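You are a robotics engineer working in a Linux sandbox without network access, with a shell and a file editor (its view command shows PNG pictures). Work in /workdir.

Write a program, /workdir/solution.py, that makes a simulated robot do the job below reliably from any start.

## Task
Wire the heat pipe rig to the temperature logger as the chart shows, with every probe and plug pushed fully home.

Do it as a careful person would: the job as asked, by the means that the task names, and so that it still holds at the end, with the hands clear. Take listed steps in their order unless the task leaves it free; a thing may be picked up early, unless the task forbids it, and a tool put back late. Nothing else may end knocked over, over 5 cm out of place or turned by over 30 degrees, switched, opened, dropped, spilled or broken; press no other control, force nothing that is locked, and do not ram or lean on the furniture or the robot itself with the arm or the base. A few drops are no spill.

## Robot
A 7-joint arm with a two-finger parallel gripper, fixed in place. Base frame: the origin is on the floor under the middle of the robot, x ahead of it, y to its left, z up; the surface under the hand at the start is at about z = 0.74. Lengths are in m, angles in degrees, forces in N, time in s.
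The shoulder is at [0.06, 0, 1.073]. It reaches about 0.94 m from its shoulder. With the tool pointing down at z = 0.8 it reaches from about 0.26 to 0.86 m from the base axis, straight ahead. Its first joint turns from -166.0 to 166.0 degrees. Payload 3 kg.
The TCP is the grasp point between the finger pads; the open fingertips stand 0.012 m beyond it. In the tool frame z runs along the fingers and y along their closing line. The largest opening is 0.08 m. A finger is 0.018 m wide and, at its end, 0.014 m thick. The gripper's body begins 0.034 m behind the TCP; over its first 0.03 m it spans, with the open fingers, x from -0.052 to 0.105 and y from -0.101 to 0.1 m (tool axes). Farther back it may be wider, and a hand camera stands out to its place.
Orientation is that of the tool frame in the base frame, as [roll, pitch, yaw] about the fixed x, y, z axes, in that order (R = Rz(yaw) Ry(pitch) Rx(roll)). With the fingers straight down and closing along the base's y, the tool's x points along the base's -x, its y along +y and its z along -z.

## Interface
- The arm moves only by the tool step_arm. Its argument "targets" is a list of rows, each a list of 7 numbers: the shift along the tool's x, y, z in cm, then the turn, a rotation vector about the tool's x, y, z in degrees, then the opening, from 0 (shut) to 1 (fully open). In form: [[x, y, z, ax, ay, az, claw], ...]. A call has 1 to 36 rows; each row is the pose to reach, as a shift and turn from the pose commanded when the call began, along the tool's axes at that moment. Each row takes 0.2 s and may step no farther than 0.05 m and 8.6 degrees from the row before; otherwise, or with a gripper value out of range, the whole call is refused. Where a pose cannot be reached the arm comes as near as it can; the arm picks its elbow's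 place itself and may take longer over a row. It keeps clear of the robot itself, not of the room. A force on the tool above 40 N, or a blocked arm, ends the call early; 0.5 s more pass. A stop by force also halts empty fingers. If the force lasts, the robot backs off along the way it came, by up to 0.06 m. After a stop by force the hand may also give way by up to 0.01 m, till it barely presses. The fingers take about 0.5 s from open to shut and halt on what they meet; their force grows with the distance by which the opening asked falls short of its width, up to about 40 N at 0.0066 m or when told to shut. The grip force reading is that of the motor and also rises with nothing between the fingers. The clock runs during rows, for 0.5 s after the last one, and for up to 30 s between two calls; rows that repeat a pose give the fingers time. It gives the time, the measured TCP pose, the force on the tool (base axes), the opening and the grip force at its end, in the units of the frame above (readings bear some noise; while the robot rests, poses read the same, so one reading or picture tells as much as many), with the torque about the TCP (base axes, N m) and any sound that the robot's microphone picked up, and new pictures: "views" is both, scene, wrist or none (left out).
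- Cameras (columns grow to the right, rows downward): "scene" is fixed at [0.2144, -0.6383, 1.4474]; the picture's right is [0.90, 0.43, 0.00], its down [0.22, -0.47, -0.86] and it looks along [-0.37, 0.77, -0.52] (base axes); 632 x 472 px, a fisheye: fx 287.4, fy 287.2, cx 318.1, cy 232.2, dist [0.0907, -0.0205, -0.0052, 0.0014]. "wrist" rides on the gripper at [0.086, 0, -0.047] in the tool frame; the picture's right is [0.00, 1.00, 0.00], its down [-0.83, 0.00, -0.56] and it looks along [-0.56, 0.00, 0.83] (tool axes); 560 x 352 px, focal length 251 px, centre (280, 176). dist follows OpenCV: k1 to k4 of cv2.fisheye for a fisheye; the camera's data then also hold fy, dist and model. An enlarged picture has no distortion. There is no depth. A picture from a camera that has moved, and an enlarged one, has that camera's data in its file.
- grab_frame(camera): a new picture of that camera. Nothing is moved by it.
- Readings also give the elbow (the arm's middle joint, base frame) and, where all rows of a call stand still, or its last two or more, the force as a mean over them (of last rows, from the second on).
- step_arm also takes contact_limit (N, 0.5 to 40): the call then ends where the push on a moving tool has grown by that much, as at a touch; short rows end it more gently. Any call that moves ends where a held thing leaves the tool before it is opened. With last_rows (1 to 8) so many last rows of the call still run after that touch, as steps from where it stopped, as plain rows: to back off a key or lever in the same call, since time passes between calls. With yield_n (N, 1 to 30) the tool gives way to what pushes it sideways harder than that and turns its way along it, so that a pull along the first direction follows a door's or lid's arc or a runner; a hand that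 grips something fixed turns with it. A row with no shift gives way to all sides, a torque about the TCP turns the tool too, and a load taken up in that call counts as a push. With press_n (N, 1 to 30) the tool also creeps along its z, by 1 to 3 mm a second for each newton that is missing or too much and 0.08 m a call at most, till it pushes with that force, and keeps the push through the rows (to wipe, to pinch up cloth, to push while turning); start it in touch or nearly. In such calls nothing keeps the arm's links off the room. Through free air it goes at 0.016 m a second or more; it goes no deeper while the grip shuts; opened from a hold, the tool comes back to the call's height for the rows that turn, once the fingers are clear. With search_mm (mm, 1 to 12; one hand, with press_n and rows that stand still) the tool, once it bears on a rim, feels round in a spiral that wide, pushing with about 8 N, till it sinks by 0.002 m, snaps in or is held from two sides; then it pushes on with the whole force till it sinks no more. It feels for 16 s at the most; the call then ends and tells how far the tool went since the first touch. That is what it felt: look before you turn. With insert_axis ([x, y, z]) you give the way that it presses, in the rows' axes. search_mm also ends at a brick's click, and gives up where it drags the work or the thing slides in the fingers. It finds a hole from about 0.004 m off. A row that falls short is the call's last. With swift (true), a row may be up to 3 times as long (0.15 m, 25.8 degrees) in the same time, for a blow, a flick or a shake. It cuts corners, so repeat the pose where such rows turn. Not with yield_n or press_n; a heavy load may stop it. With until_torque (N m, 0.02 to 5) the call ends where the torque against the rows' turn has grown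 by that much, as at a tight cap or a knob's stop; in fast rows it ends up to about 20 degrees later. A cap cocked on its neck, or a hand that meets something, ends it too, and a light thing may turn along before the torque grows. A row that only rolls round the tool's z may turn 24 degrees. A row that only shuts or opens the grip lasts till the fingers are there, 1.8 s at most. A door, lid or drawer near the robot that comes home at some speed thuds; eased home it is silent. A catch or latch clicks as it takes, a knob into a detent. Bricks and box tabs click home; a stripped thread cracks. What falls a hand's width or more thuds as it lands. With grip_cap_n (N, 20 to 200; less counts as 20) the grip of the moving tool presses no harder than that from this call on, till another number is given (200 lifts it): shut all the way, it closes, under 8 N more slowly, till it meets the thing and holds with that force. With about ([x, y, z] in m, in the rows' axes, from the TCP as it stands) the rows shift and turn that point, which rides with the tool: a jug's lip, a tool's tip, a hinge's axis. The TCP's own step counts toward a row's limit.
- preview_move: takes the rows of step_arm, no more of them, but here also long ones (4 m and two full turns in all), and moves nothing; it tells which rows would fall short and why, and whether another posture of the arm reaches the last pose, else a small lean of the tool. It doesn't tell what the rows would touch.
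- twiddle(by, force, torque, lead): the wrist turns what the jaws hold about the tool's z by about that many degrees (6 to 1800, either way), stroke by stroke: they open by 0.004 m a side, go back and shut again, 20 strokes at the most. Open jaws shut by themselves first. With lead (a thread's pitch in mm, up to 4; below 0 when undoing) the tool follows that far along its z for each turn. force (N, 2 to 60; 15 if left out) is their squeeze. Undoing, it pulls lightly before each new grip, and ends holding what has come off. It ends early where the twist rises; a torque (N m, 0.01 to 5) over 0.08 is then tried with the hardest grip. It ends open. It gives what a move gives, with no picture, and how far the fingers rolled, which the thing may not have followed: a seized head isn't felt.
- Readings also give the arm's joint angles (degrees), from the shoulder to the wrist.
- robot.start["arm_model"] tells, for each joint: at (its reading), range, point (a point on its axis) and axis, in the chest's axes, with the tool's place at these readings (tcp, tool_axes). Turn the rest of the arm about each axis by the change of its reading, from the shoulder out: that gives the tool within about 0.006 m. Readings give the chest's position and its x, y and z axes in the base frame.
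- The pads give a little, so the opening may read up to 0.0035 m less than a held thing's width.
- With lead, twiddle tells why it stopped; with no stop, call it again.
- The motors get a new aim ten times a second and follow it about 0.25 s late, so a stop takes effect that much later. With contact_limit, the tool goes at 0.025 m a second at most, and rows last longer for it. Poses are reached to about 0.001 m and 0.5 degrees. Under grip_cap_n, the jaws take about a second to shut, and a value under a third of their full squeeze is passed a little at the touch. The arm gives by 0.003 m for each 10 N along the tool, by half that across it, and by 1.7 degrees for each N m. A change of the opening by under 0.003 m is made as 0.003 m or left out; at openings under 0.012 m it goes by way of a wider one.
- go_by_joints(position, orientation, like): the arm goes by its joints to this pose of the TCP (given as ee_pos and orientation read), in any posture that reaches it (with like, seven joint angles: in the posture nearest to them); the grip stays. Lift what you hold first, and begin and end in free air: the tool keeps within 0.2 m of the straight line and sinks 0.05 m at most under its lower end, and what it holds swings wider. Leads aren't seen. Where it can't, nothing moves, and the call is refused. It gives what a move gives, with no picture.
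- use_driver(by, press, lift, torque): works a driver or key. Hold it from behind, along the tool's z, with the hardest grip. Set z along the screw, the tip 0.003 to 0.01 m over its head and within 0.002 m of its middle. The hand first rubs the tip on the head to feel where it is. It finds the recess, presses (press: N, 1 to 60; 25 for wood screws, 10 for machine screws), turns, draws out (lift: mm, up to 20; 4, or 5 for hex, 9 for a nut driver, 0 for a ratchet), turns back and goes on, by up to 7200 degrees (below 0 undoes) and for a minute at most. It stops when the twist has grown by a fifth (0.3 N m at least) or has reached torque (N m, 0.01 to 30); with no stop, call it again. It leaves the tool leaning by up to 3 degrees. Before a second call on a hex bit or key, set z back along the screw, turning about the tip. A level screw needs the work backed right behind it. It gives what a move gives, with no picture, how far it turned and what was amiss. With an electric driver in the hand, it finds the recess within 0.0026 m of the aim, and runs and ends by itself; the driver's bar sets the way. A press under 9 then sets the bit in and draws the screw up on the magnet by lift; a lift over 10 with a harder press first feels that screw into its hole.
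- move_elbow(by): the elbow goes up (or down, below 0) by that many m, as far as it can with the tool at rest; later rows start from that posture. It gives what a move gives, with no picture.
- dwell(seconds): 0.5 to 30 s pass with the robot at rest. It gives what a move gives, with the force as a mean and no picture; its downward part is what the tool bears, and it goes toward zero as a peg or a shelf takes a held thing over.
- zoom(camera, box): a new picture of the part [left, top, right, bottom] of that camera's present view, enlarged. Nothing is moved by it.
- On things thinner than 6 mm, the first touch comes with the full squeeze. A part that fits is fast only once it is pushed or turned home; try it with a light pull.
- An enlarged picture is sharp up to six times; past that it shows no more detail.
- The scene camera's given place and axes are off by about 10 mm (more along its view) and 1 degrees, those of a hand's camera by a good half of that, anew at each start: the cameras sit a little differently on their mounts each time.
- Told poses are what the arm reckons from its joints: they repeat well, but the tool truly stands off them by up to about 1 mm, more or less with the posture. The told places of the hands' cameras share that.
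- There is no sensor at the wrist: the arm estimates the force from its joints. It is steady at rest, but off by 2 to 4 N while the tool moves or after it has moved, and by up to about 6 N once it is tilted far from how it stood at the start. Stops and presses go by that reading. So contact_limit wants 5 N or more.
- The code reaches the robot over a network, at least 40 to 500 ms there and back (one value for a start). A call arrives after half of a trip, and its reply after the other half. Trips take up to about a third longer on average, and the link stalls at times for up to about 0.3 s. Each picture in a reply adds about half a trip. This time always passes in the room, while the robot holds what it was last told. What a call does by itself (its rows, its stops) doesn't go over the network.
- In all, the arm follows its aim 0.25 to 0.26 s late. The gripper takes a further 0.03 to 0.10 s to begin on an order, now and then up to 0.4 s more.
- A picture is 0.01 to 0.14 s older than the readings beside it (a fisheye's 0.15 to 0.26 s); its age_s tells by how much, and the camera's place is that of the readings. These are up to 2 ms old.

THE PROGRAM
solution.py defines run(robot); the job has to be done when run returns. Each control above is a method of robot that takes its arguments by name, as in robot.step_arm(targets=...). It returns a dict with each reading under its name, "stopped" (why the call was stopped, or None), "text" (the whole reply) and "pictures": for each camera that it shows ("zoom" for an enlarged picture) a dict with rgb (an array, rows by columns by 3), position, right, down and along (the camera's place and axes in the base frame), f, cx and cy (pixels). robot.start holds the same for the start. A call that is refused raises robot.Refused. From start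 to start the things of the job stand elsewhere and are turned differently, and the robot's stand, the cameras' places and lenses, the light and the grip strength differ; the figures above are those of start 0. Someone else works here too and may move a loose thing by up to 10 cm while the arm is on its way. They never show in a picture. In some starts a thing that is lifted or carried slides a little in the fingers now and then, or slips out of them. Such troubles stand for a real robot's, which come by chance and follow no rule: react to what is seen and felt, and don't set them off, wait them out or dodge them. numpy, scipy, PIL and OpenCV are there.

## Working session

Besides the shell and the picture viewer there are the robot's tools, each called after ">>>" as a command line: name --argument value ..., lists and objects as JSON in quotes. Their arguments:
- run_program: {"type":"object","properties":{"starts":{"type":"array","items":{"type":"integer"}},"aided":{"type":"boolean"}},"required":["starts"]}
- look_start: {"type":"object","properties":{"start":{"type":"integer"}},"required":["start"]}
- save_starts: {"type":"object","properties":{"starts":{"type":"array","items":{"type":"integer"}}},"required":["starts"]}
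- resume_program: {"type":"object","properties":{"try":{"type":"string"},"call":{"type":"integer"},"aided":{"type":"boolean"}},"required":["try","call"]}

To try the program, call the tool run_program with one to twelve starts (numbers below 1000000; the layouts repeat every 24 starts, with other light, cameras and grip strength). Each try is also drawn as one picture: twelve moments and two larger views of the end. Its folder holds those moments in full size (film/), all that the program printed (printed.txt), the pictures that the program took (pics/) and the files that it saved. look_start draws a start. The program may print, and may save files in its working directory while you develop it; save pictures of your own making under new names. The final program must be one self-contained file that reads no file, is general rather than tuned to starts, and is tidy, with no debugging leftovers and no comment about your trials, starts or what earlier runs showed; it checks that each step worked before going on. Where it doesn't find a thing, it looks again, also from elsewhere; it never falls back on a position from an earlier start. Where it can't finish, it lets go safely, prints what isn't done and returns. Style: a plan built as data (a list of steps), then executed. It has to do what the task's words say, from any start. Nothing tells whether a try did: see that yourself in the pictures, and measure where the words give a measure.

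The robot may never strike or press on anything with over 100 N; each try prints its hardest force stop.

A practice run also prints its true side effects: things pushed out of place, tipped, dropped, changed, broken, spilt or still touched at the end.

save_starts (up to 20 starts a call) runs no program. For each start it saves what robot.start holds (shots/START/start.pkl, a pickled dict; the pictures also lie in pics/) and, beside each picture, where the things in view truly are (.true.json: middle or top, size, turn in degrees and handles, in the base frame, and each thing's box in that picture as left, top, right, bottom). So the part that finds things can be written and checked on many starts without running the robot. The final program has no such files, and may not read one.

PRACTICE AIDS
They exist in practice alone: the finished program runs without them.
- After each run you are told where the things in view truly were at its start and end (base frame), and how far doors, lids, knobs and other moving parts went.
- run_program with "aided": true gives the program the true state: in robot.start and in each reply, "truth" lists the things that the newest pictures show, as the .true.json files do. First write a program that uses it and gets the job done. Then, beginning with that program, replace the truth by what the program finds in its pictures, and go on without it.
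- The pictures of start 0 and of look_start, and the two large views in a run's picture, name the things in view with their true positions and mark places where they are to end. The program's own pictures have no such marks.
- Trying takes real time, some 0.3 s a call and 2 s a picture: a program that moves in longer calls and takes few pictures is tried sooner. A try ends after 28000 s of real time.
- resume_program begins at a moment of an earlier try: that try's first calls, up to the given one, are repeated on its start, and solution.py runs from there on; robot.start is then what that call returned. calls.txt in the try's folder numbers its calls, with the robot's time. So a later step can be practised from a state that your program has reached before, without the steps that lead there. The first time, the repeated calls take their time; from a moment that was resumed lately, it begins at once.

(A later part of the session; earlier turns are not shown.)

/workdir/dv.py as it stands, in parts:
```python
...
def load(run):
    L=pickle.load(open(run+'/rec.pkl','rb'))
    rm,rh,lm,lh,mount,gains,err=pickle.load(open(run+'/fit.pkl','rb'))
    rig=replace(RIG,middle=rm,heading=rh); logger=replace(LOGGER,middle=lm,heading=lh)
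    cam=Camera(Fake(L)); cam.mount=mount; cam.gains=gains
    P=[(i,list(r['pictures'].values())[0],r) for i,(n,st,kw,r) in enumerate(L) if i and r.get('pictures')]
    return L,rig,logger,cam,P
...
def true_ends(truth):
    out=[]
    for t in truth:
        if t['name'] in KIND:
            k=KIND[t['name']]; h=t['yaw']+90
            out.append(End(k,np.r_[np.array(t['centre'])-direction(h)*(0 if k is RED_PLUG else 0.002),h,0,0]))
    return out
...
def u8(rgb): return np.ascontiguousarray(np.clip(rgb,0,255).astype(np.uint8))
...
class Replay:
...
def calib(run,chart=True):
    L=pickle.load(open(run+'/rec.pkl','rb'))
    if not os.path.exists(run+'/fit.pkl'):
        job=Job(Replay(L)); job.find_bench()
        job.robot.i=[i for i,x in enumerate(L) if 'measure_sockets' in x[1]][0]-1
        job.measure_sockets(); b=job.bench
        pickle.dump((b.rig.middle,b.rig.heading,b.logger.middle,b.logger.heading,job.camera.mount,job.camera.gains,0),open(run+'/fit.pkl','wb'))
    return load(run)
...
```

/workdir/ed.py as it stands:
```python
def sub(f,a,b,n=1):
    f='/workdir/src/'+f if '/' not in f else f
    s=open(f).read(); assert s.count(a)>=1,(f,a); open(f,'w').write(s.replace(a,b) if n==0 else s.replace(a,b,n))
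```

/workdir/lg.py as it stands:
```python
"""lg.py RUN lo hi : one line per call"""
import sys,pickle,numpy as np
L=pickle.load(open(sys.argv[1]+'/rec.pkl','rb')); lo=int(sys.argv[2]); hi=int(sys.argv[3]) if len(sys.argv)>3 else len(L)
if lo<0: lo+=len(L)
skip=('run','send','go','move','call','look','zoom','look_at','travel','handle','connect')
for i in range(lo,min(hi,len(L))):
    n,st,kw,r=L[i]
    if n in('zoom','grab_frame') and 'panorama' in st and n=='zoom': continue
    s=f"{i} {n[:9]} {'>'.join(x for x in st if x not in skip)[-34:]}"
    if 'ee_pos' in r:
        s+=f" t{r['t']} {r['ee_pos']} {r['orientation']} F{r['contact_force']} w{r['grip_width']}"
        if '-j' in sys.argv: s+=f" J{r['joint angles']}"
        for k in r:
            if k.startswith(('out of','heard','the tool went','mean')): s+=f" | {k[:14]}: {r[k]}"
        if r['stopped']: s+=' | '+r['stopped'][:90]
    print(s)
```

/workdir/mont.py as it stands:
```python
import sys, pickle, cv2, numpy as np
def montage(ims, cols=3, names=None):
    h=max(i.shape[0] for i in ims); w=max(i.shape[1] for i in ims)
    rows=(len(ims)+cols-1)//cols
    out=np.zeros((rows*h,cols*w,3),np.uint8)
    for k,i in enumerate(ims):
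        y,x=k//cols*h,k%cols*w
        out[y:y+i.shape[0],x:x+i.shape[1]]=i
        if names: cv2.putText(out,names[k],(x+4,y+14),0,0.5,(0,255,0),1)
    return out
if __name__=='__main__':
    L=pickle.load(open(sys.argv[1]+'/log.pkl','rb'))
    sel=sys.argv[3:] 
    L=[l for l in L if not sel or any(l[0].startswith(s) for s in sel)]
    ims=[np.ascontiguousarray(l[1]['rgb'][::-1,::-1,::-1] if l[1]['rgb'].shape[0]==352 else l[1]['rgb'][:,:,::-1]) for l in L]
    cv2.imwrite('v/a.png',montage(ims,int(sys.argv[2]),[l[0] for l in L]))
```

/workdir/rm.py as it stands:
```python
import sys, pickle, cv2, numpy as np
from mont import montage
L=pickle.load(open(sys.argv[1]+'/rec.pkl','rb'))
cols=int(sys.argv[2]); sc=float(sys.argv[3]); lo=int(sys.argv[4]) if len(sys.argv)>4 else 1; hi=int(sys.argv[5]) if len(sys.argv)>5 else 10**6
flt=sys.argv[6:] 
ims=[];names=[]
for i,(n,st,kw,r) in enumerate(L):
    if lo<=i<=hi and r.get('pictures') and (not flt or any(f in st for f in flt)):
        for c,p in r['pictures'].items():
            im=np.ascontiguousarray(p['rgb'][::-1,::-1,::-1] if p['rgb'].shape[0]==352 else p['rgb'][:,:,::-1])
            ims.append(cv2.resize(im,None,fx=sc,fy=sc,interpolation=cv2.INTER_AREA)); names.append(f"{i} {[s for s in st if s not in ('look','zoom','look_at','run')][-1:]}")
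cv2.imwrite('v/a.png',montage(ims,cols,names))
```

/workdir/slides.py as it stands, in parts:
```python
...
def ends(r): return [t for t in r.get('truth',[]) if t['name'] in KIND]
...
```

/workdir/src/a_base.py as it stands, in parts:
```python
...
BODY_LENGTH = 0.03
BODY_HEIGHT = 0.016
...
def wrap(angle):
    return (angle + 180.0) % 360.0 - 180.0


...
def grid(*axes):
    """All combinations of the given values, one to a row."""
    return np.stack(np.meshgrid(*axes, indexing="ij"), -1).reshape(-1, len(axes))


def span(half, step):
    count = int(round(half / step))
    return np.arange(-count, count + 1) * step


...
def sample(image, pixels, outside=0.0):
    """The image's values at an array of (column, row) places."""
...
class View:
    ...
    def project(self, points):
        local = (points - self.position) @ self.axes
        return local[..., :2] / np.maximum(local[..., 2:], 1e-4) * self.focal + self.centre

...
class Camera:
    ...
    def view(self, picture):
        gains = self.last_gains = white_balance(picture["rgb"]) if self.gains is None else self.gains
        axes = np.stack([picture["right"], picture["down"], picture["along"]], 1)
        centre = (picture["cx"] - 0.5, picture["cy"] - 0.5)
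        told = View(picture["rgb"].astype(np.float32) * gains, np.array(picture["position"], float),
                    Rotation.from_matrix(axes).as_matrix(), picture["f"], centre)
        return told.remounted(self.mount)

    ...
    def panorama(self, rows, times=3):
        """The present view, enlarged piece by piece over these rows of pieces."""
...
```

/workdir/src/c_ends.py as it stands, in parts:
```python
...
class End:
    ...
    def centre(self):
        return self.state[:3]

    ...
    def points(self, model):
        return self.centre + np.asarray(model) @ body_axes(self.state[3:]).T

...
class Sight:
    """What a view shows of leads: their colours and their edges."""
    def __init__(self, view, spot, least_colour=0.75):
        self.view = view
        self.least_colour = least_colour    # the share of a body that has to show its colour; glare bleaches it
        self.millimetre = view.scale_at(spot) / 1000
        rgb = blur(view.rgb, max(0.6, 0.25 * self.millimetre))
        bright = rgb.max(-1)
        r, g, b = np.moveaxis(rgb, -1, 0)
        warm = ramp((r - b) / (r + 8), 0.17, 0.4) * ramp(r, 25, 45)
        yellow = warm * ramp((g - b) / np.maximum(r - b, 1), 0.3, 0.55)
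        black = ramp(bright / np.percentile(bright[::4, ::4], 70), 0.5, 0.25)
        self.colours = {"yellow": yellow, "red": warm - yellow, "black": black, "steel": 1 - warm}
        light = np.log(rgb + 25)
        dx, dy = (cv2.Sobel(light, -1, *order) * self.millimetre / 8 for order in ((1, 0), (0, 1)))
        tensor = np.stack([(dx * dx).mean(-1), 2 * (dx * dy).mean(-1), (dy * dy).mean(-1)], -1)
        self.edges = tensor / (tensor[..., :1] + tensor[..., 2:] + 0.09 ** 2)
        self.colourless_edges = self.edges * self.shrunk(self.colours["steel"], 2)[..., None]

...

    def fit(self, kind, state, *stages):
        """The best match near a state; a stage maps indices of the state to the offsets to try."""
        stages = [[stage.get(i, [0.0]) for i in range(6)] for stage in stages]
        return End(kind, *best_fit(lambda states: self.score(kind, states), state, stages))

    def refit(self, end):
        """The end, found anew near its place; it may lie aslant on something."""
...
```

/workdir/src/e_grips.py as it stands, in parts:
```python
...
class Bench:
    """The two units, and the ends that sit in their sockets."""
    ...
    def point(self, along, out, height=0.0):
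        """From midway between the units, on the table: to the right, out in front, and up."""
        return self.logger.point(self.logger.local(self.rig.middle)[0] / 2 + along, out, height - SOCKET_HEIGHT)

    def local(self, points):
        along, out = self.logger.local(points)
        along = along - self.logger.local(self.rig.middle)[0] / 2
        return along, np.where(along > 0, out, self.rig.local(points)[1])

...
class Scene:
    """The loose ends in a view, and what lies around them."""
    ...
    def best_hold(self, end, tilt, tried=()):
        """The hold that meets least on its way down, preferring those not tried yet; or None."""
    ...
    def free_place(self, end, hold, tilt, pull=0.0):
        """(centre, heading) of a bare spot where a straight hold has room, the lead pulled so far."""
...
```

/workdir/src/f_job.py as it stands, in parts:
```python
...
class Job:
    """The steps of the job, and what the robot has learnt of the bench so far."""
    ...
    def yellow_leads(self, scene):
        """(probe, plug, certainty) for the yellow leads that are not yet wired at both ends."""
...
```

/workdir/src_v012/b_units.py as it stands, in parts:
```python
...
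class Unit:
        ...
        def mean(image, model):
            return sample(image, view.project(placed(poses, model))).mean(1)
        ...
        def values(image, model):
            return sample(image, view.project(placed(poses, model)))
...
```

View /workdir/v/a.png

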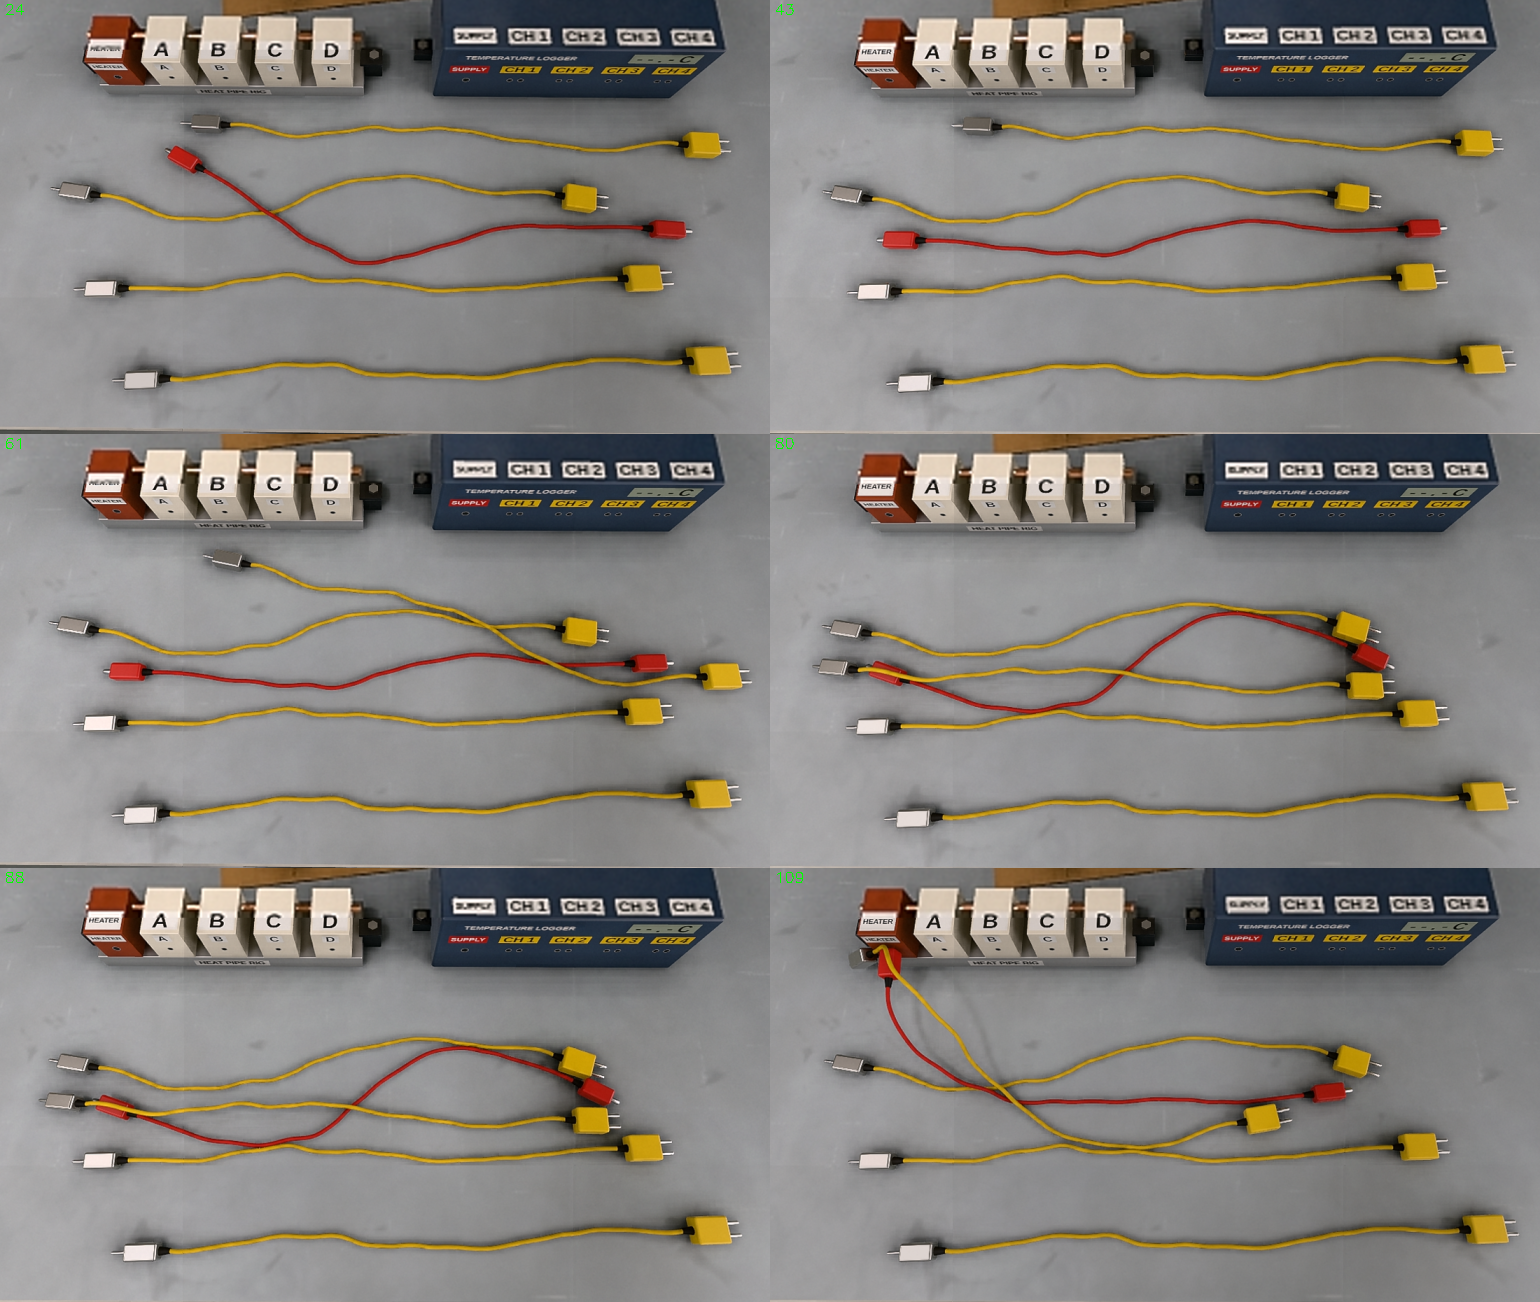

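```bash
cd /workdir && ls shots | tr '\n' ' '; ls shots/0 shots/0/pics; python - <<'E'
import json,glob
f=sorted(glob.glob('shots/0/pics/*.true.json'))
for x in f: print(x, str(json.load(open(x)))[:1500])
E
cat src/b_units.py | head -60
```

```text
0 1 10 11 12 13 14 15 16 17 18 19 2 20 21 22 23 3 4 5 6 7 8 9 shots/0:
pics
start.pkl

shots/0/pics:
000_scene.json
000_scene.png
000_scene.true.json
000_wrist.json
000_wrist.png
000_wrist.true.json
shots/0/pics/000_scene.true.json {'time_s': 0.0, 'things': [{'name': 'heater lead', 'centre': [0.521, 0.337, 0.743], 'corners': [[0.378, 0.526, 0.748], [0.378, 0.526, 0.748], [0.665, 0.149, 0.748], [0.665, 0.149, 0.748]], 'top_z': 0.748, 'box': [466, 246, 551, 333]}, {'name': 'red plug', 'centre': [0.364, 0.544, 0.748], 'size': [0.016, 0.016, 0.05], 'yaw': 37.0, 'tilt': 90, 'foot_top_z': [0.74, 0.756]}, {'name': 'red plug', 'centre': [0.679, 0.131, 0.748], 'size': [0.016, 0.016, 0.05], 'yaw': -143.0, 'tilt': 90, 'foot_top_z': [0.74, 0.756], 'box': [543, 321, 556, 335]}, {'name': 'thermocouple lead', 'centre': [0.65, 0.215, 0.743], 'corners': [[0.492, 0.391, 0.748], [0.492, 0.391, 0.748], [0.808, 0.038, 0.748], [0.808, 0.038, 0.748]], 'top_z': 0.748, 'box': [486, 264, 597, 378]}, {'name': 'steel probe', 'centre': [0.475, 0.41, 0.748], 'size': [0.016, 0.016, 0.054], 'yaw': 43.0, 'tilt': 90, 'foot_top_z': [0.74, 0.756], 'box': [488, 263, 497, 272]}, {'name': 'yellow plug', 'centre': [0.824, 0.019, 0.748], 'size': [0.024, 0.016, 0.054], 'yaw': -138.0, 'tilt': 90, 'foot_top_z': [0.74, 0.756], 'box': [582, 350, 601, 372]}, {'name': 'thermocouple lead', 'centre': [0.486, 0.282, 0.743], 'corners': [[0.342, 0.47, 0.748], [0.342, 0.47, 0.748], [0.63, 0.094, 0.748], [0.63, 0.094, 0.748]], 'top_z': 0.748, 'box': [457, 250, 545, 343]}, {'name':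 'steel probe', 'centre': [0.327, 0.49, 0.748], 'size': [0.016, 0.016, 0.054], 'yaw': 37.0, 'tilt': 90, 'foot_top_z': [0.74, 0.756]}, {'name': 'yellow plug', 'centre': [0.645, 0.07
shots/0/pics/000_wrist.true.json {'time_s': 0.0, 'things': [{'name': 'heater lead', 'centre': [0.521, 0.337, 0.743], 'corners': [[0.378, 0.526, 0.748], [0.378, 0.526, 0.748], [0.665, 0.149, 0.748], [0.665, 0.149, 0.748]], 'top_z': 0.748, 'box': [152, 169, 302, 262]}, {'name': 'red plug', 'centre': [0.364, 0.544, 0.748], 'size': [0.016, 0.016, 0.05], 'yaw': 37.0, 'tilt': 90, 'foot_top_z': [0.74, 0.756], 'box': [301, 155, 324, 171]}, {'name': 'red plug', 'centre': [0.679, 0.131, 0.748], 'size': [0.016, 0.016, 0.05], 'yaw': -143.0, 'tilt': 90, 'foot_top_z': [0.74, 0.756]}, {'name': 'thermocouple lead', 'centre': [0.65, 0.215, 0.743], 'corners': [[0.492, 0.391, 0.748], [0.492, 0.391, 0.748], [0.808, 0.038, 0.748], [0.808, 0.038, 0.748]], 'top_z': 0.748, 'box': [158, 214, 237, 273]}, {'name': 'steel probe', 'centre': [0.475, 0.41, 0.748], 'size': [0.016, 0.016, 0.054], 'yaw': 43.0, 'tilt': 90, 'foot_top_z': [0.74, 0.756], 'box': [236, 201, 254, 216]}, {'name': 'yellow plug', 'centre': [0.824, 0.019, 0.748], 'size': [0.024, 0.016, 0.054], 'yaw': -138.0, 'tilt': 90, 'foot_top_z': [0.74, 0.756]}, {'name': 'thermocouple lead', 'centre': [0.486, 0.282, 0.743], 'corners': [[0.342, 0.47, 0.748], [0.342, 0.47, 0.748], [0.63, 0.094, 0.748], [0.63, 0.094, 0.748]], 'top_z': 0.748, 'box': [121, 153, 273, 256]}, {'name': 'steel probe', 'centre': [0.327, 0.49, 0.748], 'size': [0.016, 0.016, 0.054], 'yaw': 37.0, 'tilt': 90, 'foot_top_z': [0.74, 0.756], 'box': [272, 136, 297, 154]}, {'name': 'yellow plug', 'centre': [0.645, 0.07


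# ---------------------------------------------------------------- the rig and the logger

@dataclass(frozen=True)
class Unit:
    """The rig or the logger: a box with a row of five sockets in its upright front face."""
    name: str
    pitch: float
    holes: tuple                # their places along the face
    extent: tuple               # half width, depth, height
    middle: np.ndarray = None   # of the middle socket's mouth
    heading: float = 0.0        # the way a plug goes in

    def point(self, along, out=0.0, up=0.0):
        """From the middle socket: to the right along the face, out in front of it, and up."""
        along, out, up = (np.asarray(v, float)[..., None] for v in (along, out, up))
        return self.middle + along * direction(self.heading - 90) - out * direction(self.heading) + up * UP

    def local(self, points):
        offset = points - self.middle
        return offset @ direction(self.heading - 90), -offset @ direction(self.heading)

    def socket(self, index):
        return self.point((index - 2) * self.pitch)

    def hole_points(self):
        return self.point(self.holes)


LOGGER = Unit("logger", LOGGER_PITCH, (-2 * LOGGER_PITCH,) + tuple(
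    i * LOGGER_PITCH + side * PIN_SPACING / 2 for i in range(-1, 3) for side in (-1, 1)), (0.13, 0.11, 0.1))
RIG = Unit("rig", RIG_PITCH, tuple(i * RIG_PITCH for i in range(-2, 3)), (0.14, 0.07, 0.072))


def best_fit(score, start, stages):
    """Coarse-to-fine grid search; each stage lists the offsets to try for each parameter."""
    best, value = np.asarray(start, float), -np.inf
    for stage in stages:
        tried = best + grid(*stage)
        values = score(tried)
        best, value = tried[np.argmax(values)], float(values.max())
    return best, value


def placed(poses, model):
    """The model's (ahead, left, z) points set down at each (x, y, heading)."""
    ahead, left = direction(poses[:, 2])[:, None], direction(poses[:, 2] + 90)[:, None]
    origin = np.c_[poses[:, :2], np.zeros(len(poses))][:, None]
    return origin + model[:, :1] * ahead + model[:, 1:2] * left + model[:, 2:] * UP


def spot_logger(view):
    """The logger, known by one red and four yellow labels in a row on a dark face; or None."""
    height = NOMINAL_TABLE + LABEL_HEIGHT
    red, yellow = redness(view.rgb), yellowness(view.rgb)
    r, _, b = np.moveaxis(view.rgb, -1, 0)
    navy = ramp((b - r) / (b + 8), 0.05, 0.25).astype(np.float32)
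    patch = grid([0.0], span(0.016, 0.004), height + span(0.004, 0.004))
    labels = [patch - [0, i * LOGGER_PITCH, 0] for i in range(5)]
```

```bash
cd /workdir && python - <<'E'
from dv import *
import json
from mont import montage
# all recorded runs: first survey truth in bench coordinates
seen={}
for run in sorted(glob.glob('runs/0*_start*')):
    s=int(run.split('start')[1])
    if s in seen or not os.path.exists(run+'/fit.pkl'): continue
    try: L,rig,logger,cam,P=load(run)
    except Exception as e: continue
    ks=[i for i,x in enumerate(L) if x[0]=='grab_frame' and ('panorama' in x[1])]
    if not ks or not L[ks[0]][3].get('truth'): continue
    b=Bench(rig,logger); E=true_ends(L[ks[0]][3]['truth'])
    seen[s]=(run,[(e.kind.name[:3],*np.round(np.array(b.local(e.centre))*100).astype(int).tolist(),int(wrap(e.heading-b.heading))) for e in E])
    del L,P
for s in sorted(seen):
    E=seen[s][1]; leads=sorted(zip(E[::2],E[1::2]),key=lambda l:l[0][2]+l[1][2])
    print(s,' | '.join(f"{a[0][0]} {a[1]},{a[2]} {b[1]},{b[2]}" for a,b in leads))
E
```

```text
0 r -36,2 16,9 | s -18,4 34,7 | s -34,9 17,16 | s -19,22 33,16 | s -19,29 33,27
2 r -28,5 24,7 | s -35,12 17,10 | s -24,15 28,12 | s -23,21 29,20 | s -37,18 14,26
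3 r -25,14 26,7 | s -36,20 15,12 | s -36,11 14,23 | s -39,26 13,17 | s -28,29 24,28
9 s -20,3 32,6 | r -26,4 25,8 | s -33,14 17,2 | s -28,22 24,22 | s -23,29 29,30
11 s -15,3 37,3 | r -25,3 27,9 | s -30,14 22,18 | s -25,22 27,23 | s -34,30 18,30
13 s -35,5 16,10 | r -27,11 25,5 | s -18,5 32,16 | s -30,18 20,25 | s -23,22 29,23
14 r -34,13 17,7 | s -35,8 16,12 | s -19,17 33,10 | s -27,24 25,22 | s -27,28 25,27
21 s -20,4 32,6 | s -32,11 19,11 | r -22,8 27,15 | s -28,21 24,19 | s -23,29 29,27
```

```bash
cd /workdir && cat > t14.py <<'E'
from dv import *
import tracemalloc, time, resource
L,rig,logger,cam,P=calib('runs/015_start3')
b=Bench(rig,logger)
k=[i for i,x in enumerate(L) if x[0]=='grab_frame' and 'panorama' in x[1]][0]
tracemalloc.start()
def st(n,t=[time.process_time()]):
    c,p=tracemalloc.get_traced_memory(); print(n,round(c/1e6),round(p/1e6),round(time.process_time()-t[0],2)); tracemalloc.reset_peak(); t[0]=time.process_time()
job=Job(Replay(L)); job.bench=b; job.camera=cam; cam.robot=job.robot; job.robot.i=k-1
v=cam.panorama(rows=(0,1)); st('pano'); print(v.rgb.shape,v.rgb.dtype)
s=Sight(v,b.point(0,0.15)); st('sight'); print(s.edges.dtype,[c.dtype for c in s.colours.values()])
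sc=Scene(b,s); st('scene')
job.yellow_leads(sc); st('leads')
e=sc.ends[0]; h=sc.best_hold(e,5); st('hold'); sc.free_place(e,h,5); st('place')
s.refit(e); st('refit')
E
python t14.py; grep -h "miss" runs/01[2-5]_start*/printed.txt | grep -v "^B miss" | awk '{n=gsub(/->/,"->"); print n}' | sort | uniq -c; grep -h "miss" runs/01[2-5]_start*/printed.txt | grep -- "-> .* -> " | cut -c1-150 | head -20
```

```text
pano 21 55 0.56
(1056, 1680, 3) float32
sight 135 327 0.44
float64 [dtype('float32'), dtype('float32'), dtype('float32'), dtype('float32')]
scene 135 167 1.08
   costs [[15, 7, 6, 90], [4, 8, 90, 90], [90, 90, 90, 3], [13, 4, 11, 90]] [ 7. 12. 99.  7.]
leads 135 156 2.87
hold 135 142 0.96
place 135 142 0.14
refit 135 143 0.32
    127 1
     26 2
      1 4
CH 1 miss [ 8.5 -1.2 -6.2] False -> 8.2 6 False -> 8.2 9 False 
CH 1 miss [2.5 0.7 1.1] False -> 2.7 33 False -> -1.5 -7 True 
CH 4 miss [5.  0.8 0.6] False -> 4.6 9 False -> 4.0 12 False 
CH 4 miss [7.3 0.8 1.3] False -> 7.3 4 False -> 7.3 14 False 
CH 4 miss [ 8.1  1.6 -0.2] False -> 8.0 14 False -> 7.9 23 False 
CH 4 miss [5.5 1.5 0.9] False -> 5.4 15 False -> 5.2 16 False 
CH 4 miss [ 6.1 -1.3  3.7] False -> -6.2 3 False -> -6.9 5 False 
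HEATER miss [ 6.4 -0.3 -4.9] False -> 4.5 2 False -> 4.2 5 False 
HEATER miss [ 4.4  0.1 -1.6] False -> 2.8 36 False -> 2.5 4 False 
HEATER miss [ 4.3  0.5 -1.2] False -> 2.8 4 False -> 2.8 5 False 
CH 4 miss [ 6.5 -0.4 -0.2] False -> 6.5 7 False -> 5.8 10 False 
CH 4 miss [ 6.  -0.2 -1.1] False -> 5.6 4 False -> 4.4 5 False 
CH 4 miss [ 6.5 -0.4 -0.3] False -> 6.5 6 False -> 6.0 7 False 
CH 4 miss [ 6.6 -0.6 -0.2] False -> 5.9 9 False -> 5.8 8 False 
CH 4 miss [ 6.5 -0.3  0.2] False -> 6.5 5 False -> 6.0 9 False 
CH 4 miss [ 6.4  0.  -1.5] False -> 5.7 4 False -> 4.4 7 False 
CH 4 miss [ 7.  -0.1 -0.9] False -> 6.0 6 False -> 5.3 11 False 
CH 4 miss [ 5.4 -0.2  0.2] False -> 5.3 7 False -> 4.7 11 False 
CH 4 miss [ 6.7  0.7 -0. ] False -> 6.3 6 False -> 5.1 14 False 
CH 4 miss [ 4.3  0.7 -0.8] False -> 3.7 8 False -> 3.2 15 False 
```

```bash
cd /workdir && grep  "miss" runs/01[2-5]_start*/printed.txt | grep -- "-> .* -> " | grep -v "CH 4" | cut -c1-150 | head -20; grep -c "Trying" runs/01[2-5]_start*/printed.txt; grep "Trying" runs/015_start{3,13,4,7,8,16,17,20}/printed.txt | cut -c1-150
```

```text
runs/012_start0/printed.txt:CH 1 miss [ 8.5 -1.2 -6.2] False -> 8.2 6 False -> 8.2 9 False 
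runs/012_start13/printed.txt:CH 1 miss [2.5 0.7 1.1] False -> 2.7 33 False -> -1.5 -7 True 
runs/012_start2/printed.txt:HEATER miss [ 6.4 -0.3 -4.9] False -> 4.5 2 False -> 4.2 5 False 
runs/012_start2/printed.txt:HEATER miss [ 4.4  0.1 -1.6] False -> 2.8 36 False -> 2.5 4 False 
runs/012_start2/printed.txt:HEATER miss [ 4.3  0.5 -1.2] False -> 2.8 4 False -> 2.8 5 False 
runs/015_start17/printed.txt:CH 3 miss [2.  0.6 0.1] 23.0 False -> 1.8 28 False -> -5.1 22 True 
runs/015_start21/printed.txt:A miss [ 3.   1.2 -0.2] 5.0 False -> -0.1 24 False -> -3.2 24 False -> -0.7 21 False -> -3.4 26 False 
runs/015_start21/printed.txt:B miss [2.9 0.3 0.1] 5.0 False -> -0.7 20 False -> -3.5 23 False -> -0.6 21 False -> -3.5 26 False 
runs/015_start21/printed.txt:B miss [ 4.2  1.  -0.4] 5.0 False -> -0.0 25 False -> -3.5 27 False -> -1.0 20 False -> -3.5 27 False 
runs/015_start21/printed.txt:B miss [ 5.5  0.8 -4.2] 5.0 False -> -0.6 22 False -> -3.5 25 False -> -2.6 19 False -> -3.8 28 False 
runs/015_start21/printed.txt:B miss [ 1.6  1.1 -0.9] 5.0 False -> -0.4 23 False -> -3.3 26 False -> -0.7 21 False -> -3.5 27 False 
runs/015_start21/printed.txt:B miss [-3.3  5.8 -2.4] 5.0 False -> -4.0 32 False -> -3.4 5 False -> -4.0 16 False -> -4.5 27 False 
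runs/015_start21/printed.txt:B miss [-2.8  1.3 -7.6] 5.0 False -> -5.4 19 False -> -6.8 28 False -> -4.2 13 False -> -4.8 22 False 
runs/012_start0/printed.txt:1
runs/012_start11/printed.txt:0
runs/012_start13/printed.txt:10
runs/012_start14/printed.txt:0
runs/012_start2/printed.txt:12
runs/012_start3/printed.txt:10
runs/013_start14/printed.txt:0
runs/014_start14/printed.txt:0
runs/015_start13/printed.txt:0
runs/015_start16/printed.txt:0
runs/015_start17/printed.txt:0
runs/015_start18/printed.txt:0
runs/015_start19/printed.txt:0
runs/015_start2/printed.txt:0
runs/015_start20/printed.txt:3
runs/015_start21/printed.txt:62
runs/015_start3/printed.txt:5
runs/015_start4/printed.txt:0
runs/015_start7/printed.txt:0
runs/015_start8/printed.txt:0
runs/015_start3/printed.txt:Trying again: the fingers met something beside the red plug.
runs/015_start3/printed.txt:Trying again: the fingers met something beside the red plug.
runs/015_start3/printed.txt:Trying again: the fingers met something beside the red plug.
runs/015_start3/printed.txt:Trying again: the fingers met something beside the red plug.
runs/015_start3/printed.txt:Trying again: the fingers met something beside the cable.
runs/015_start20/printed.txt:Trying again: the fingers met something beside the yellow plug.
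runs/015_start20/printed.txt:Trying again: the fingers met something beside the yellow plug.
runs/015_start20/printed.txt:Trying again: the arm was held up (stopped in row 7: the force on the tool passed its limit at 41 N (the readings are fro
```

```bash
cd /workdir && cut -c1-150 runs/015_start3/printed.txt; python rm.py runs/015_start3 3 0.9 1 230 look_closely; python lg.py runs/015_start3 1 400 | grep -i "close_on>step" | grep stopped | cut -c1-230
```

```text
The chart reads: HEATER to SUPPLY, A to CH 2, B to CH 1, C to CH 4, D to CH 3
moved red plug -90 0 0.0 [0.262 0.068] [0.277 0.16 ]
HEATER miss [-0.2  0.5 -1.1] 5.0 True -> -0.2 27 True 
Trying again: the fingers met something beside the red plug.
Trying again: the fingers met something beside the red plug.
Trying again: the fingers met something beside the red plug.
Trying again: the fingers met something beside the red plug.
Trying again: the fingers met something beside the cable.
moved red plug 180 -25 0.0 [0.165 0.153] [0.18  0.176]
SUPPLY miss [ 1.1 -0.1 -1.3] 23.0 False -> -2.0 21 True 
   costs [[15, 6, 7, 90], [90, 90, 90, 4], [5, 65, 6, 90], [12, 10, 4, 90]] [ 8. 98.  9.  8.]
moved steel probe 0 0 0.05 [-0.358  0.197] [-0.418  0.199]
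   costs [[90, 90, 90, 3], [90, 6, 7, 90], [5, 34, 32, 90], [32, 11, 6, 90]] [125.   6.  52.   6.]
A miss [0.4 0.3 0.1] 5.0 True -> 0.2 31 True 
   costs [[90, 90, 90, 3], [14, 4, 5, 90], [34, 10, 5, 90], [7, 10, 12, 90]] [125.   7.   7.  39.]
moved yellow plug -90 5 0.0 [0.094 0.13 ] [0.184 0.16 ]
   costs [[5, 31, 6, 90], [90, 90, 90, 4], [12, 31, 5, 90], [14, 6, 8, 90]] [  8. 123.   8.  53.]
CH 2 miss [-1.   0.5 -1.2] 23.0 True -> -1.0 25 True 
   costs [[90, 90, 4], [5, 7, 90], [12, 5, 90]] [125.   8.   8.]
moved steel probe 0 0 0.05 [-0.361  0.109] [-0.436  0.159]
   costs [[5, 29, 90], [90, 90, 3], [31, 4, 90]] [ 51. 124.  51.]
B miss [ 0.1  0.2 -1.6] 5.0 True -> 0.1 27 True 
   costs [[31, 5, 90], [90, 90, 3], [45, 34, 90]] [ 64. 126.  64.]
CH 1 miss [ 3.1  0.6 -0. ] 23.0 False -> -0.7 23 True 
   costs [[90, 3], [5, 90]] [125. 124.]
C miss [ 0.   0.4 -1.3] 5.0 True -> -0.1 28 True 
   costs [[2, 90], [90, 14]] [127. 116.]
moved yellow plug 180 0 0.0 [0.135 0.146] [0.15 0.16]
   costs [[90, 3], [13, 90]] [126. 142.]
CH 4 miss [-1.7  0.7 -0.5] 31.0 True -> -1.9 7 True 
   costs [[3]] [125.]
D miss [2.1 0.2 0.4] 5.0 False -> -0.4 22 True 
   costs [[6]] [149.]
CH 3 miss [-1.1 -0.3  0.1] 23.0 True -> -1.1 24 True 
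HEATER:-0.1/0.69 A:-1.0/0.55 B:0.2/0.54 C:0.2/0.58 D:0.5/0.59 SUPPLY:0.2/0.73 CH 2:-0.4/0.76 CH 1:-1.0/0.73 CH 4:-0.7/0.78 CH 3:0.2/0.79 
All five leads are wired, with every end home.
87 step_arm pick_up>close_on>step t128.7 [0.7403, 0.0388, 0.771] [179.9, 22.9, -125.0] F[-2.4, -2.5, 1.4] w0.0458 | stopped in row 8: the force on the tool changed by as much as was asked; the commanded pos
108 step_arm pick_up>close_on>step t163.7 [0.7385, 0.0419, 0.7711] [179.8, 23.0, -132.1] F[-2.5, 1.0, 1.0] w0.0428 | stopped in row 9: the force on the tool changed by as much as was asked; the commanded pos
129 step_arm pick_up>close_on>step t198.2 [0.7393, 0.041, 0.7709] [179.2, 30.3, -127.3] F[-1.8, -0.7, 0.9] w0.0458 | stopped in row 8: the force on the tool changed by as much as was asked; the commanded pos
144 step_arm pick_up>close_on>step t217.9 [0.7426, 0.0515, 0.7709] [179.7, 23.2, 137.8] F[0.6, 0.6, 2.7] w0.029 | stopped in row 8: the force on the tool changed by as much as was asked; the commanded pos
157 step_arm drag_out>close_on>step t234.8 [0.6896, 0.0985, 0.7585] [-179.9, 5.3, 138.1] F[-1.6, -0.8, 3.1] w0.0216 | stopped in row 10: the force on the tool changed by as much as was asked; the commanded po
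```

View /workdir/v/a.png

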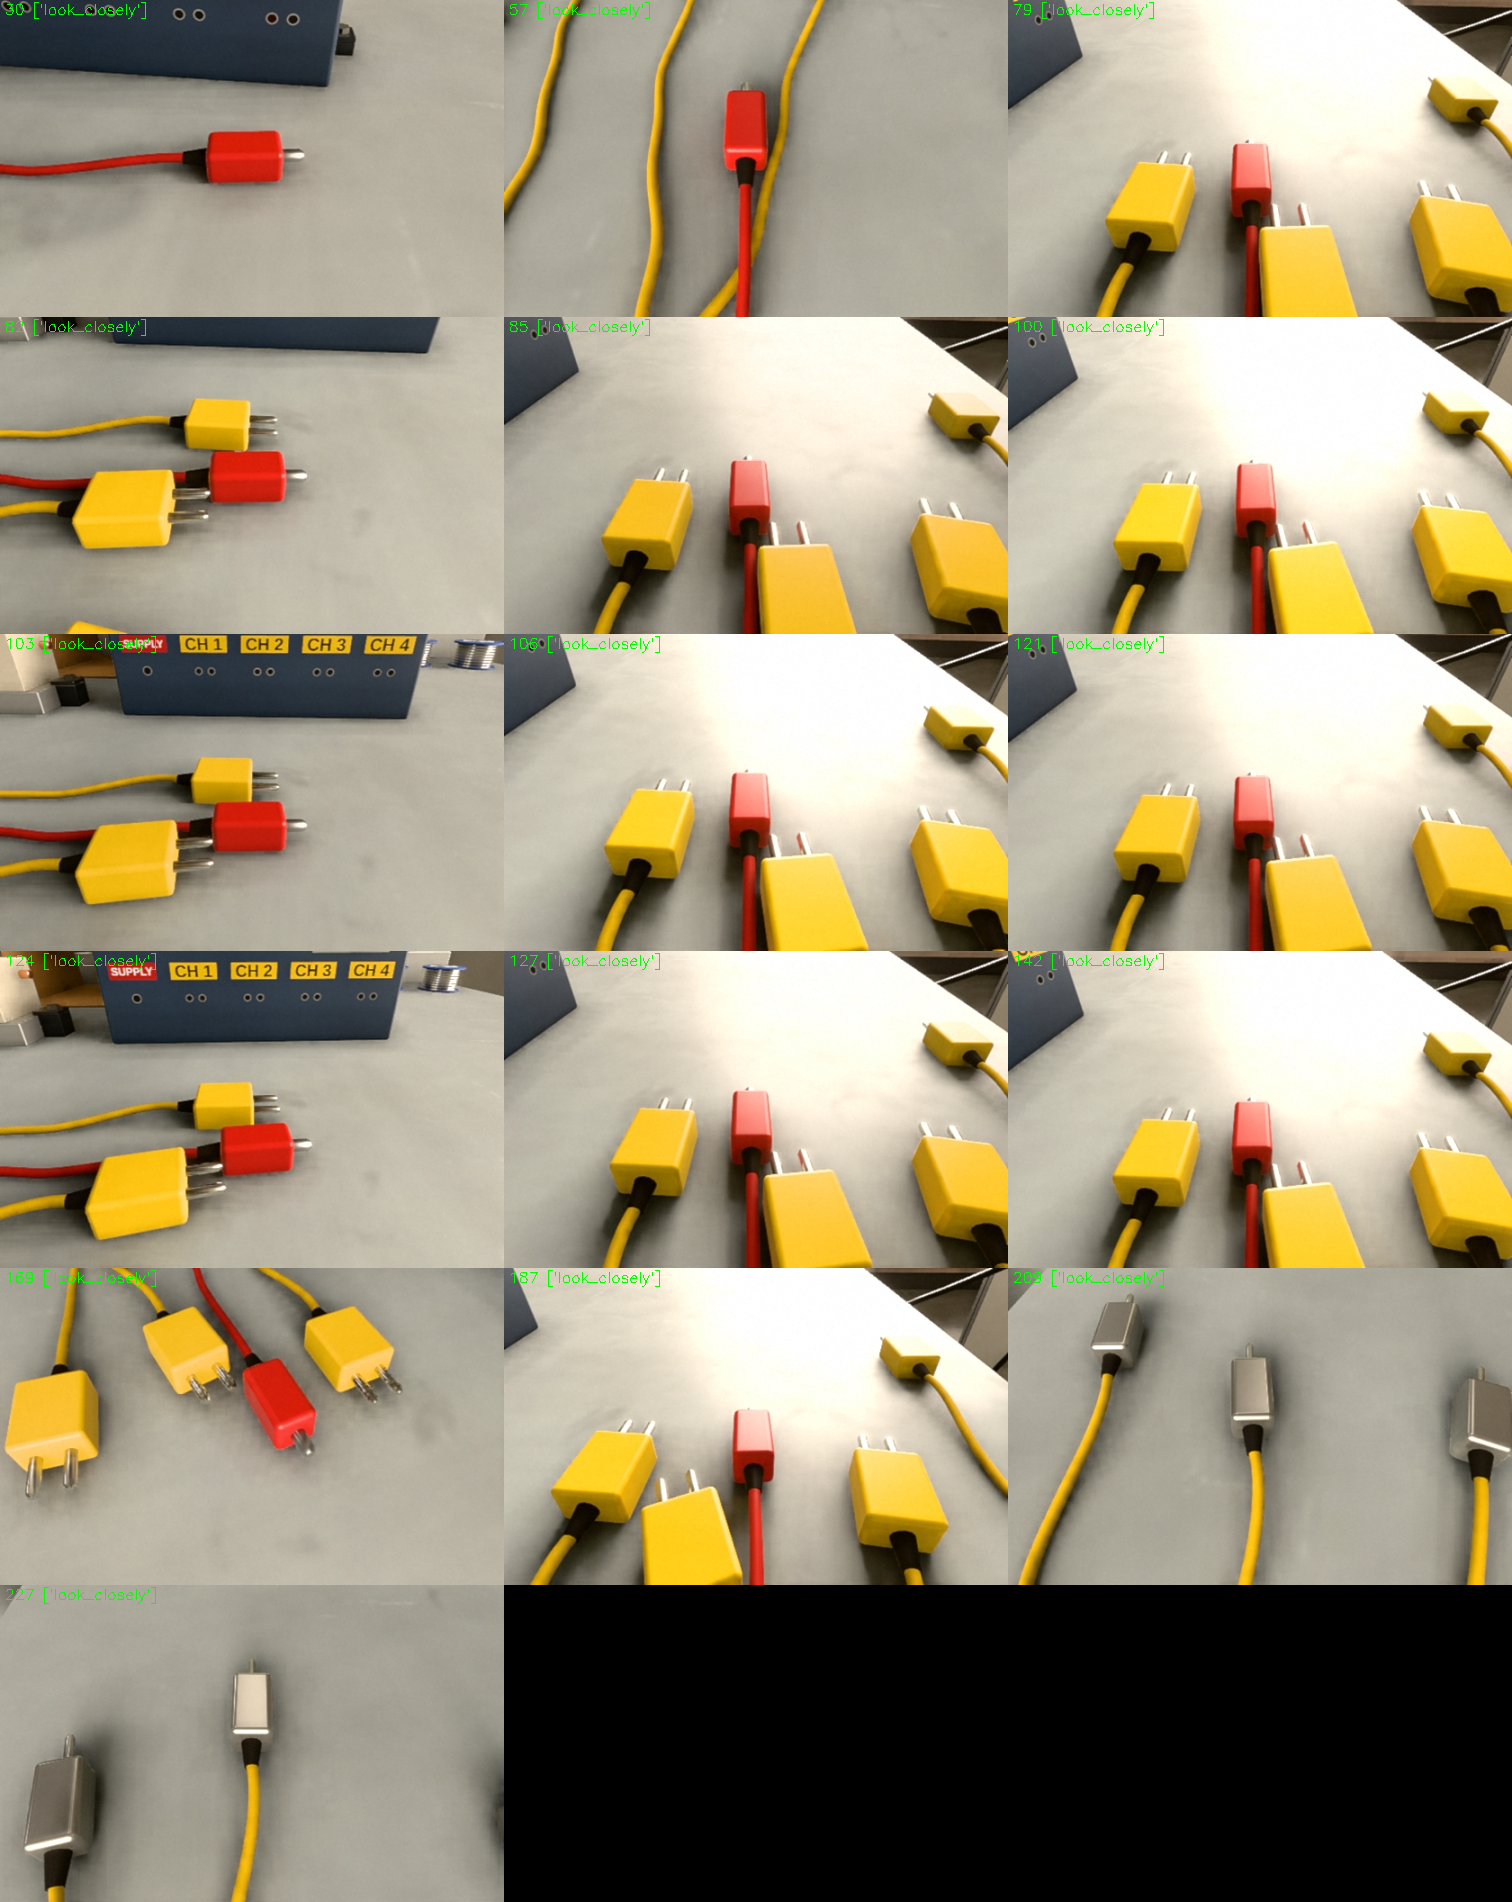

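```bash
cd /workdir && python - <<'E'
from ed import sub
sub('c_ends.py','''        light = np.log(rgb + 25)
        dx, dy = (cv2.Sobel(light, -1, *order) * self.millimetre / 8 for order in ((1, 0), (0, 1)))
''','''        light = np.log(np.maximum(rgb, 0) + 25)
        dx, dy = (cv2.Sobel(light, -1, *order, scale=self.millimetre / 8) for order in ((1, 0), (0, 1)))
''')
sub('c_ends.py','''    def fit(self, kind, state, *stages):''','''    def marks_on(self, end):
        top = grid(span(0.012, 0.001), span(end.kind.width / 2 - 0.003, 0.001), [BODY_HEIGHT / 2])
        pixels = self.view.project(end.points(top))
        foreign = sum(self.colours[colour] for colour in ("yellow", "red") if colour != end.kind.body_colour)
        pins = grid(BODY_LENGTH / 2 + end.kind.pin * np.array([0.6, 0.75, 0.9]), end.kind.pin_places, [0.001])
        edges = sample(self.edges, pixels)
        return sample(foreign, pixels).mean(), np.mean(edges[:, 0] + edges[:, 2] > 0.3), 1-sample(self.colours["steel"], self.view.project(end.points(pins))).min()

    def fit(self, kind, state, *stages):''')
E
python t14.py 2>&1 | head -5; cat t13.py; cat > t15.py <<'E'
from dv import *
from mont import montage
rows=[]
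for run in sys.argv[1:]:
    if not os.path.exists(run+'/rec.pkl'): continue
    L,rig,logger,cam,P=calib(run); b=Bench(rig,logger)
    for i,p,r in P:
        if 'look_closely' not in L[i][1] or not r.get('truth'): continue
        v=cam.view(p); tcp=[x[3]['ee_pos'] for x in L[:i] if 'ee_pos' in x[3]][-1]
        E=[e for e in true_ends(r['truth']) if e.centre[2]<0.77]
        if not E: continue
        e=min(E,key=lambda e:np.linalg.norm(e.centre[:2]-tcp[:2]))
        s=Sight(v,e.centre,0.3); f=s.refit(e)
        m=s.marks_on(f); c=np.round(v.project(f.centre)).astype(int); h=int(s.millimetre*32)
        im=cv2.getRectSubPix(u8(v.rgb),(2*h,2*h),(float(c[0]),float(c[1])))
        rows.append((run[5:],i,e.kind.name,f.score,m,cv2.resize(im[::-1,::-1,::-1],(200,200))))
    del L,P
pickle.dump(rows,open('v/marks.pkl','wb'))
E
timeout 560 python t15.py runs/015_start{3,4,7,8,13,16,17,20,21} 2>&1 | tail -3
```

```text
pano 21 55 0.6
(1056, 1680, 3) float32
sight 92 220 0.31
float32 [dtype('float32'), dtype('float32'), dtype('float32'), dtype('float32')]
scene 92 124 1.1
"""close-look fits of recorded runs against truth"""
from dv import *
from mont import montage
ims=[];R=[]
for run in sys.argv[1:]:
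    L,rig,logger,cam,P=calib(run); table=logger.middle[2]-SOCKET_HEIGHT
    for i,p,r in P:
        if 'pick_up' not in L[i][1]: continue
        v=cam.view(p); T=[(t,e) for t,e in zip([t for t in r['truth'] if t['name'] in KIND],true_ends(r['truth']))]
        if not T: continue
        t,e=min(T,key=lambda te:np.linalg.norm(v.project(te[1].centre)-[280,176]))
        g=End(e.kind,np.r_[e.centre[:2]+[0.002,-0.0015],table+0.008,e.heading+2,0,0])
        S=Sight(v,g.centre,0.3); f=S.refit(g); d=(f.centre-e.centre)@body_axes([e.heading,0,0])*1000
        R.append((*d,f.score))
        if f.score<0.6 or np.abs(d).max()>3.2:
            print(run[-12:],i,e.kind.name,np.round(d,1),'dh',round(wrap(f.heading-e.heading)),'pitch',f.state[4],t.get('tilt',0)-90,round(f.score,2),'z',round(e.centre[2],3))
            im=u8(v.rgb); draw_end(im,v,f); draw_end(im,v,e,(255,0,255)); ims.append(cv2.resize(im[::-1,::-1,::-1],None,fx=.6,fy=.6))
            ims.append(cv2.resize(u8(255*np.dstack([S.colours['black'],S.colours['yellow'],S.colours['red']]))[::-1,::-1],None,fx=.6,fy=.6))
    del L,P
R=np.array(R); print(len(R),R.mean(0).round(2),R.std(0).round(2))
if ims: cv2.imwrite('v/a.png',montage(ims[:20],4,['']*20))
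```

```bash
cd /workdir && cat > t16.py <<'E'
import pickle,numpy as np,cv2
from mont import montage
R=pickle.load(open('v/marks.pkl','rb'))
ims=[];names=[]
for kind in ('steel probe','red plug','yellow plug'):
    K=[r for r in R if r[2]==kind]; M=np.array([r[4] for r in K]); print(kind,len(K),np.round(np.percentile(M,[50,90,100],axis=0),2).tolist())
    picks=[]
    for c,n in ((0,3),(1,2),(2,3)):
        picks+= [k for k in np.argsort(-M[:,c]) if k not in picks][:n]
    for k in picks:
        ims.append(K[k][5]); names.append(f"{K[k][0][9:]}:{K[k][1]} "+' '.join(f'{x:.2f}'[1:] for x in K[k][4]))
cv2.imwrite('v/a.png',montage(ims,8,names))
E
python t16.py
```

```text
steel probe 72 [[0.0, 0.11, 0.0], [0.12, 0.19, 0.01], [0.58, 0.36, 1.0]]
red plug 42 [[0.0, 0.16, 0.0], [0.0, 0.22, 0.21], [0.4, 0.64, 1.0]]
yellow plug 60 [[0.0, 0.07, 0.0], [0.0, 0.11, 0.37], [0.0, 0.25, 1.0]]
```

View /workdir/v/a.png

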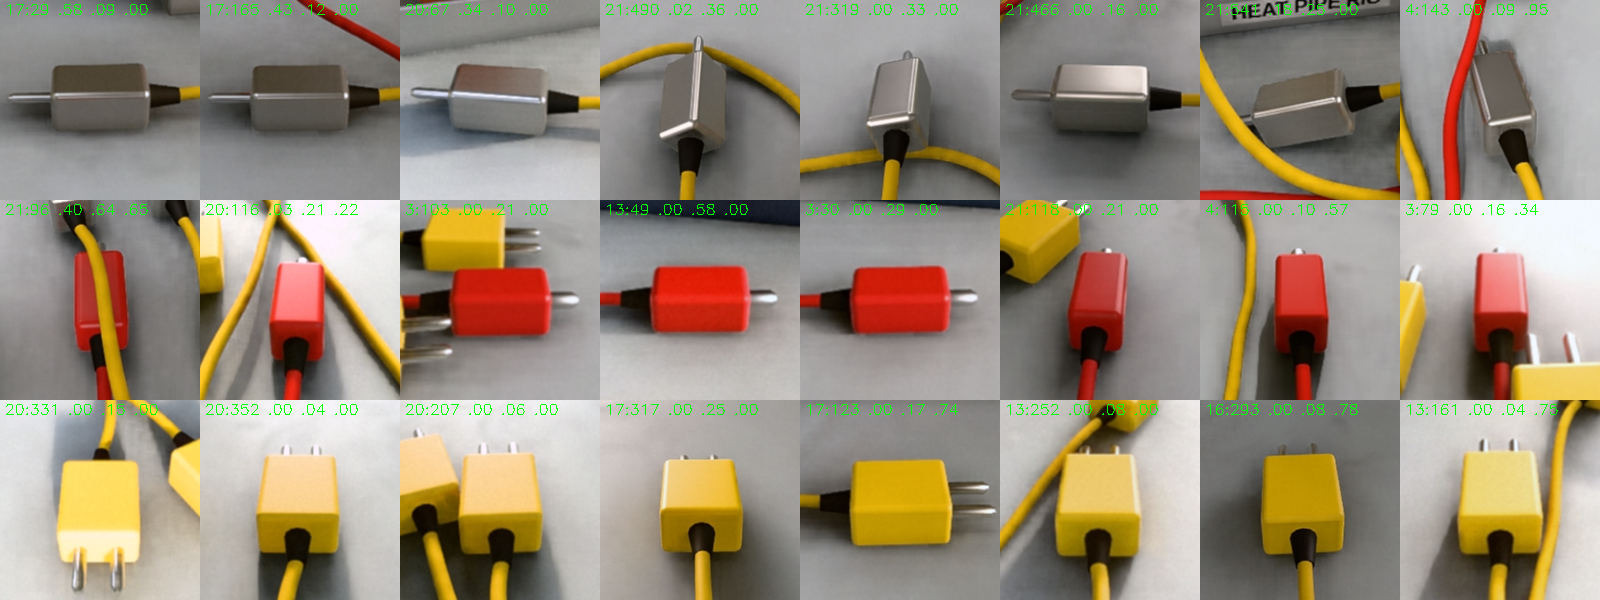

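```bash
cd /workdir && python - <<'E'
s=open('src/c_ends.py').read()
a=s.index('    def marks_on(self'); b=s.index('    def fit(self, kind')
s=s[:a]+'''    def marks_on(self, end):
        top = grid(span(0.01, 0.001), span(end.kind.width / 2 - 0.004, 0.001), [BODY_HEIGHT / 2])
        pixels = self.view.project(end.points(top))
        rgb = sample(self.view.rgb, pixels)
        vivid = rgb[:, 2] < 0.5 * rgb[:, 0] - 5
        foreign = vivid & (sample(self.colours[end.kind.body_colour], pixels) < 0.3)
        edges = sample(self.edges, pixels)
        return foreign.mean(), np.mean(edges[:, 0] + edges[:, 2] > 0.3), np.mean(edges[:, 0] + edges[:, 2] > 0.15)

'''+s[b:]
open('src/c_ends.py','w').write(s)
E
timeout 560 python t15.py runs/015_start{3,4,7,8,13,16,17,20,21} runs/012_start{0,2,3,11,13,14} 2>&1 | tail -3; python t16.py
```

```text
steel probe 72 [[0.0, 0.0, 0.03], [0.0, 0.09, 0.18], [0.02, 0.38, 0.67]]
red plug 42 [[0.0, 0.0, 0.06], [0.0, 0.11, 0.41], [0.47, 0.65, 0.85]]
yellow plug 60 [[0.0, 0.0, 0.0], [0.0, 0.01, 0.1], [0.0, 0.13, 0.48]]
```

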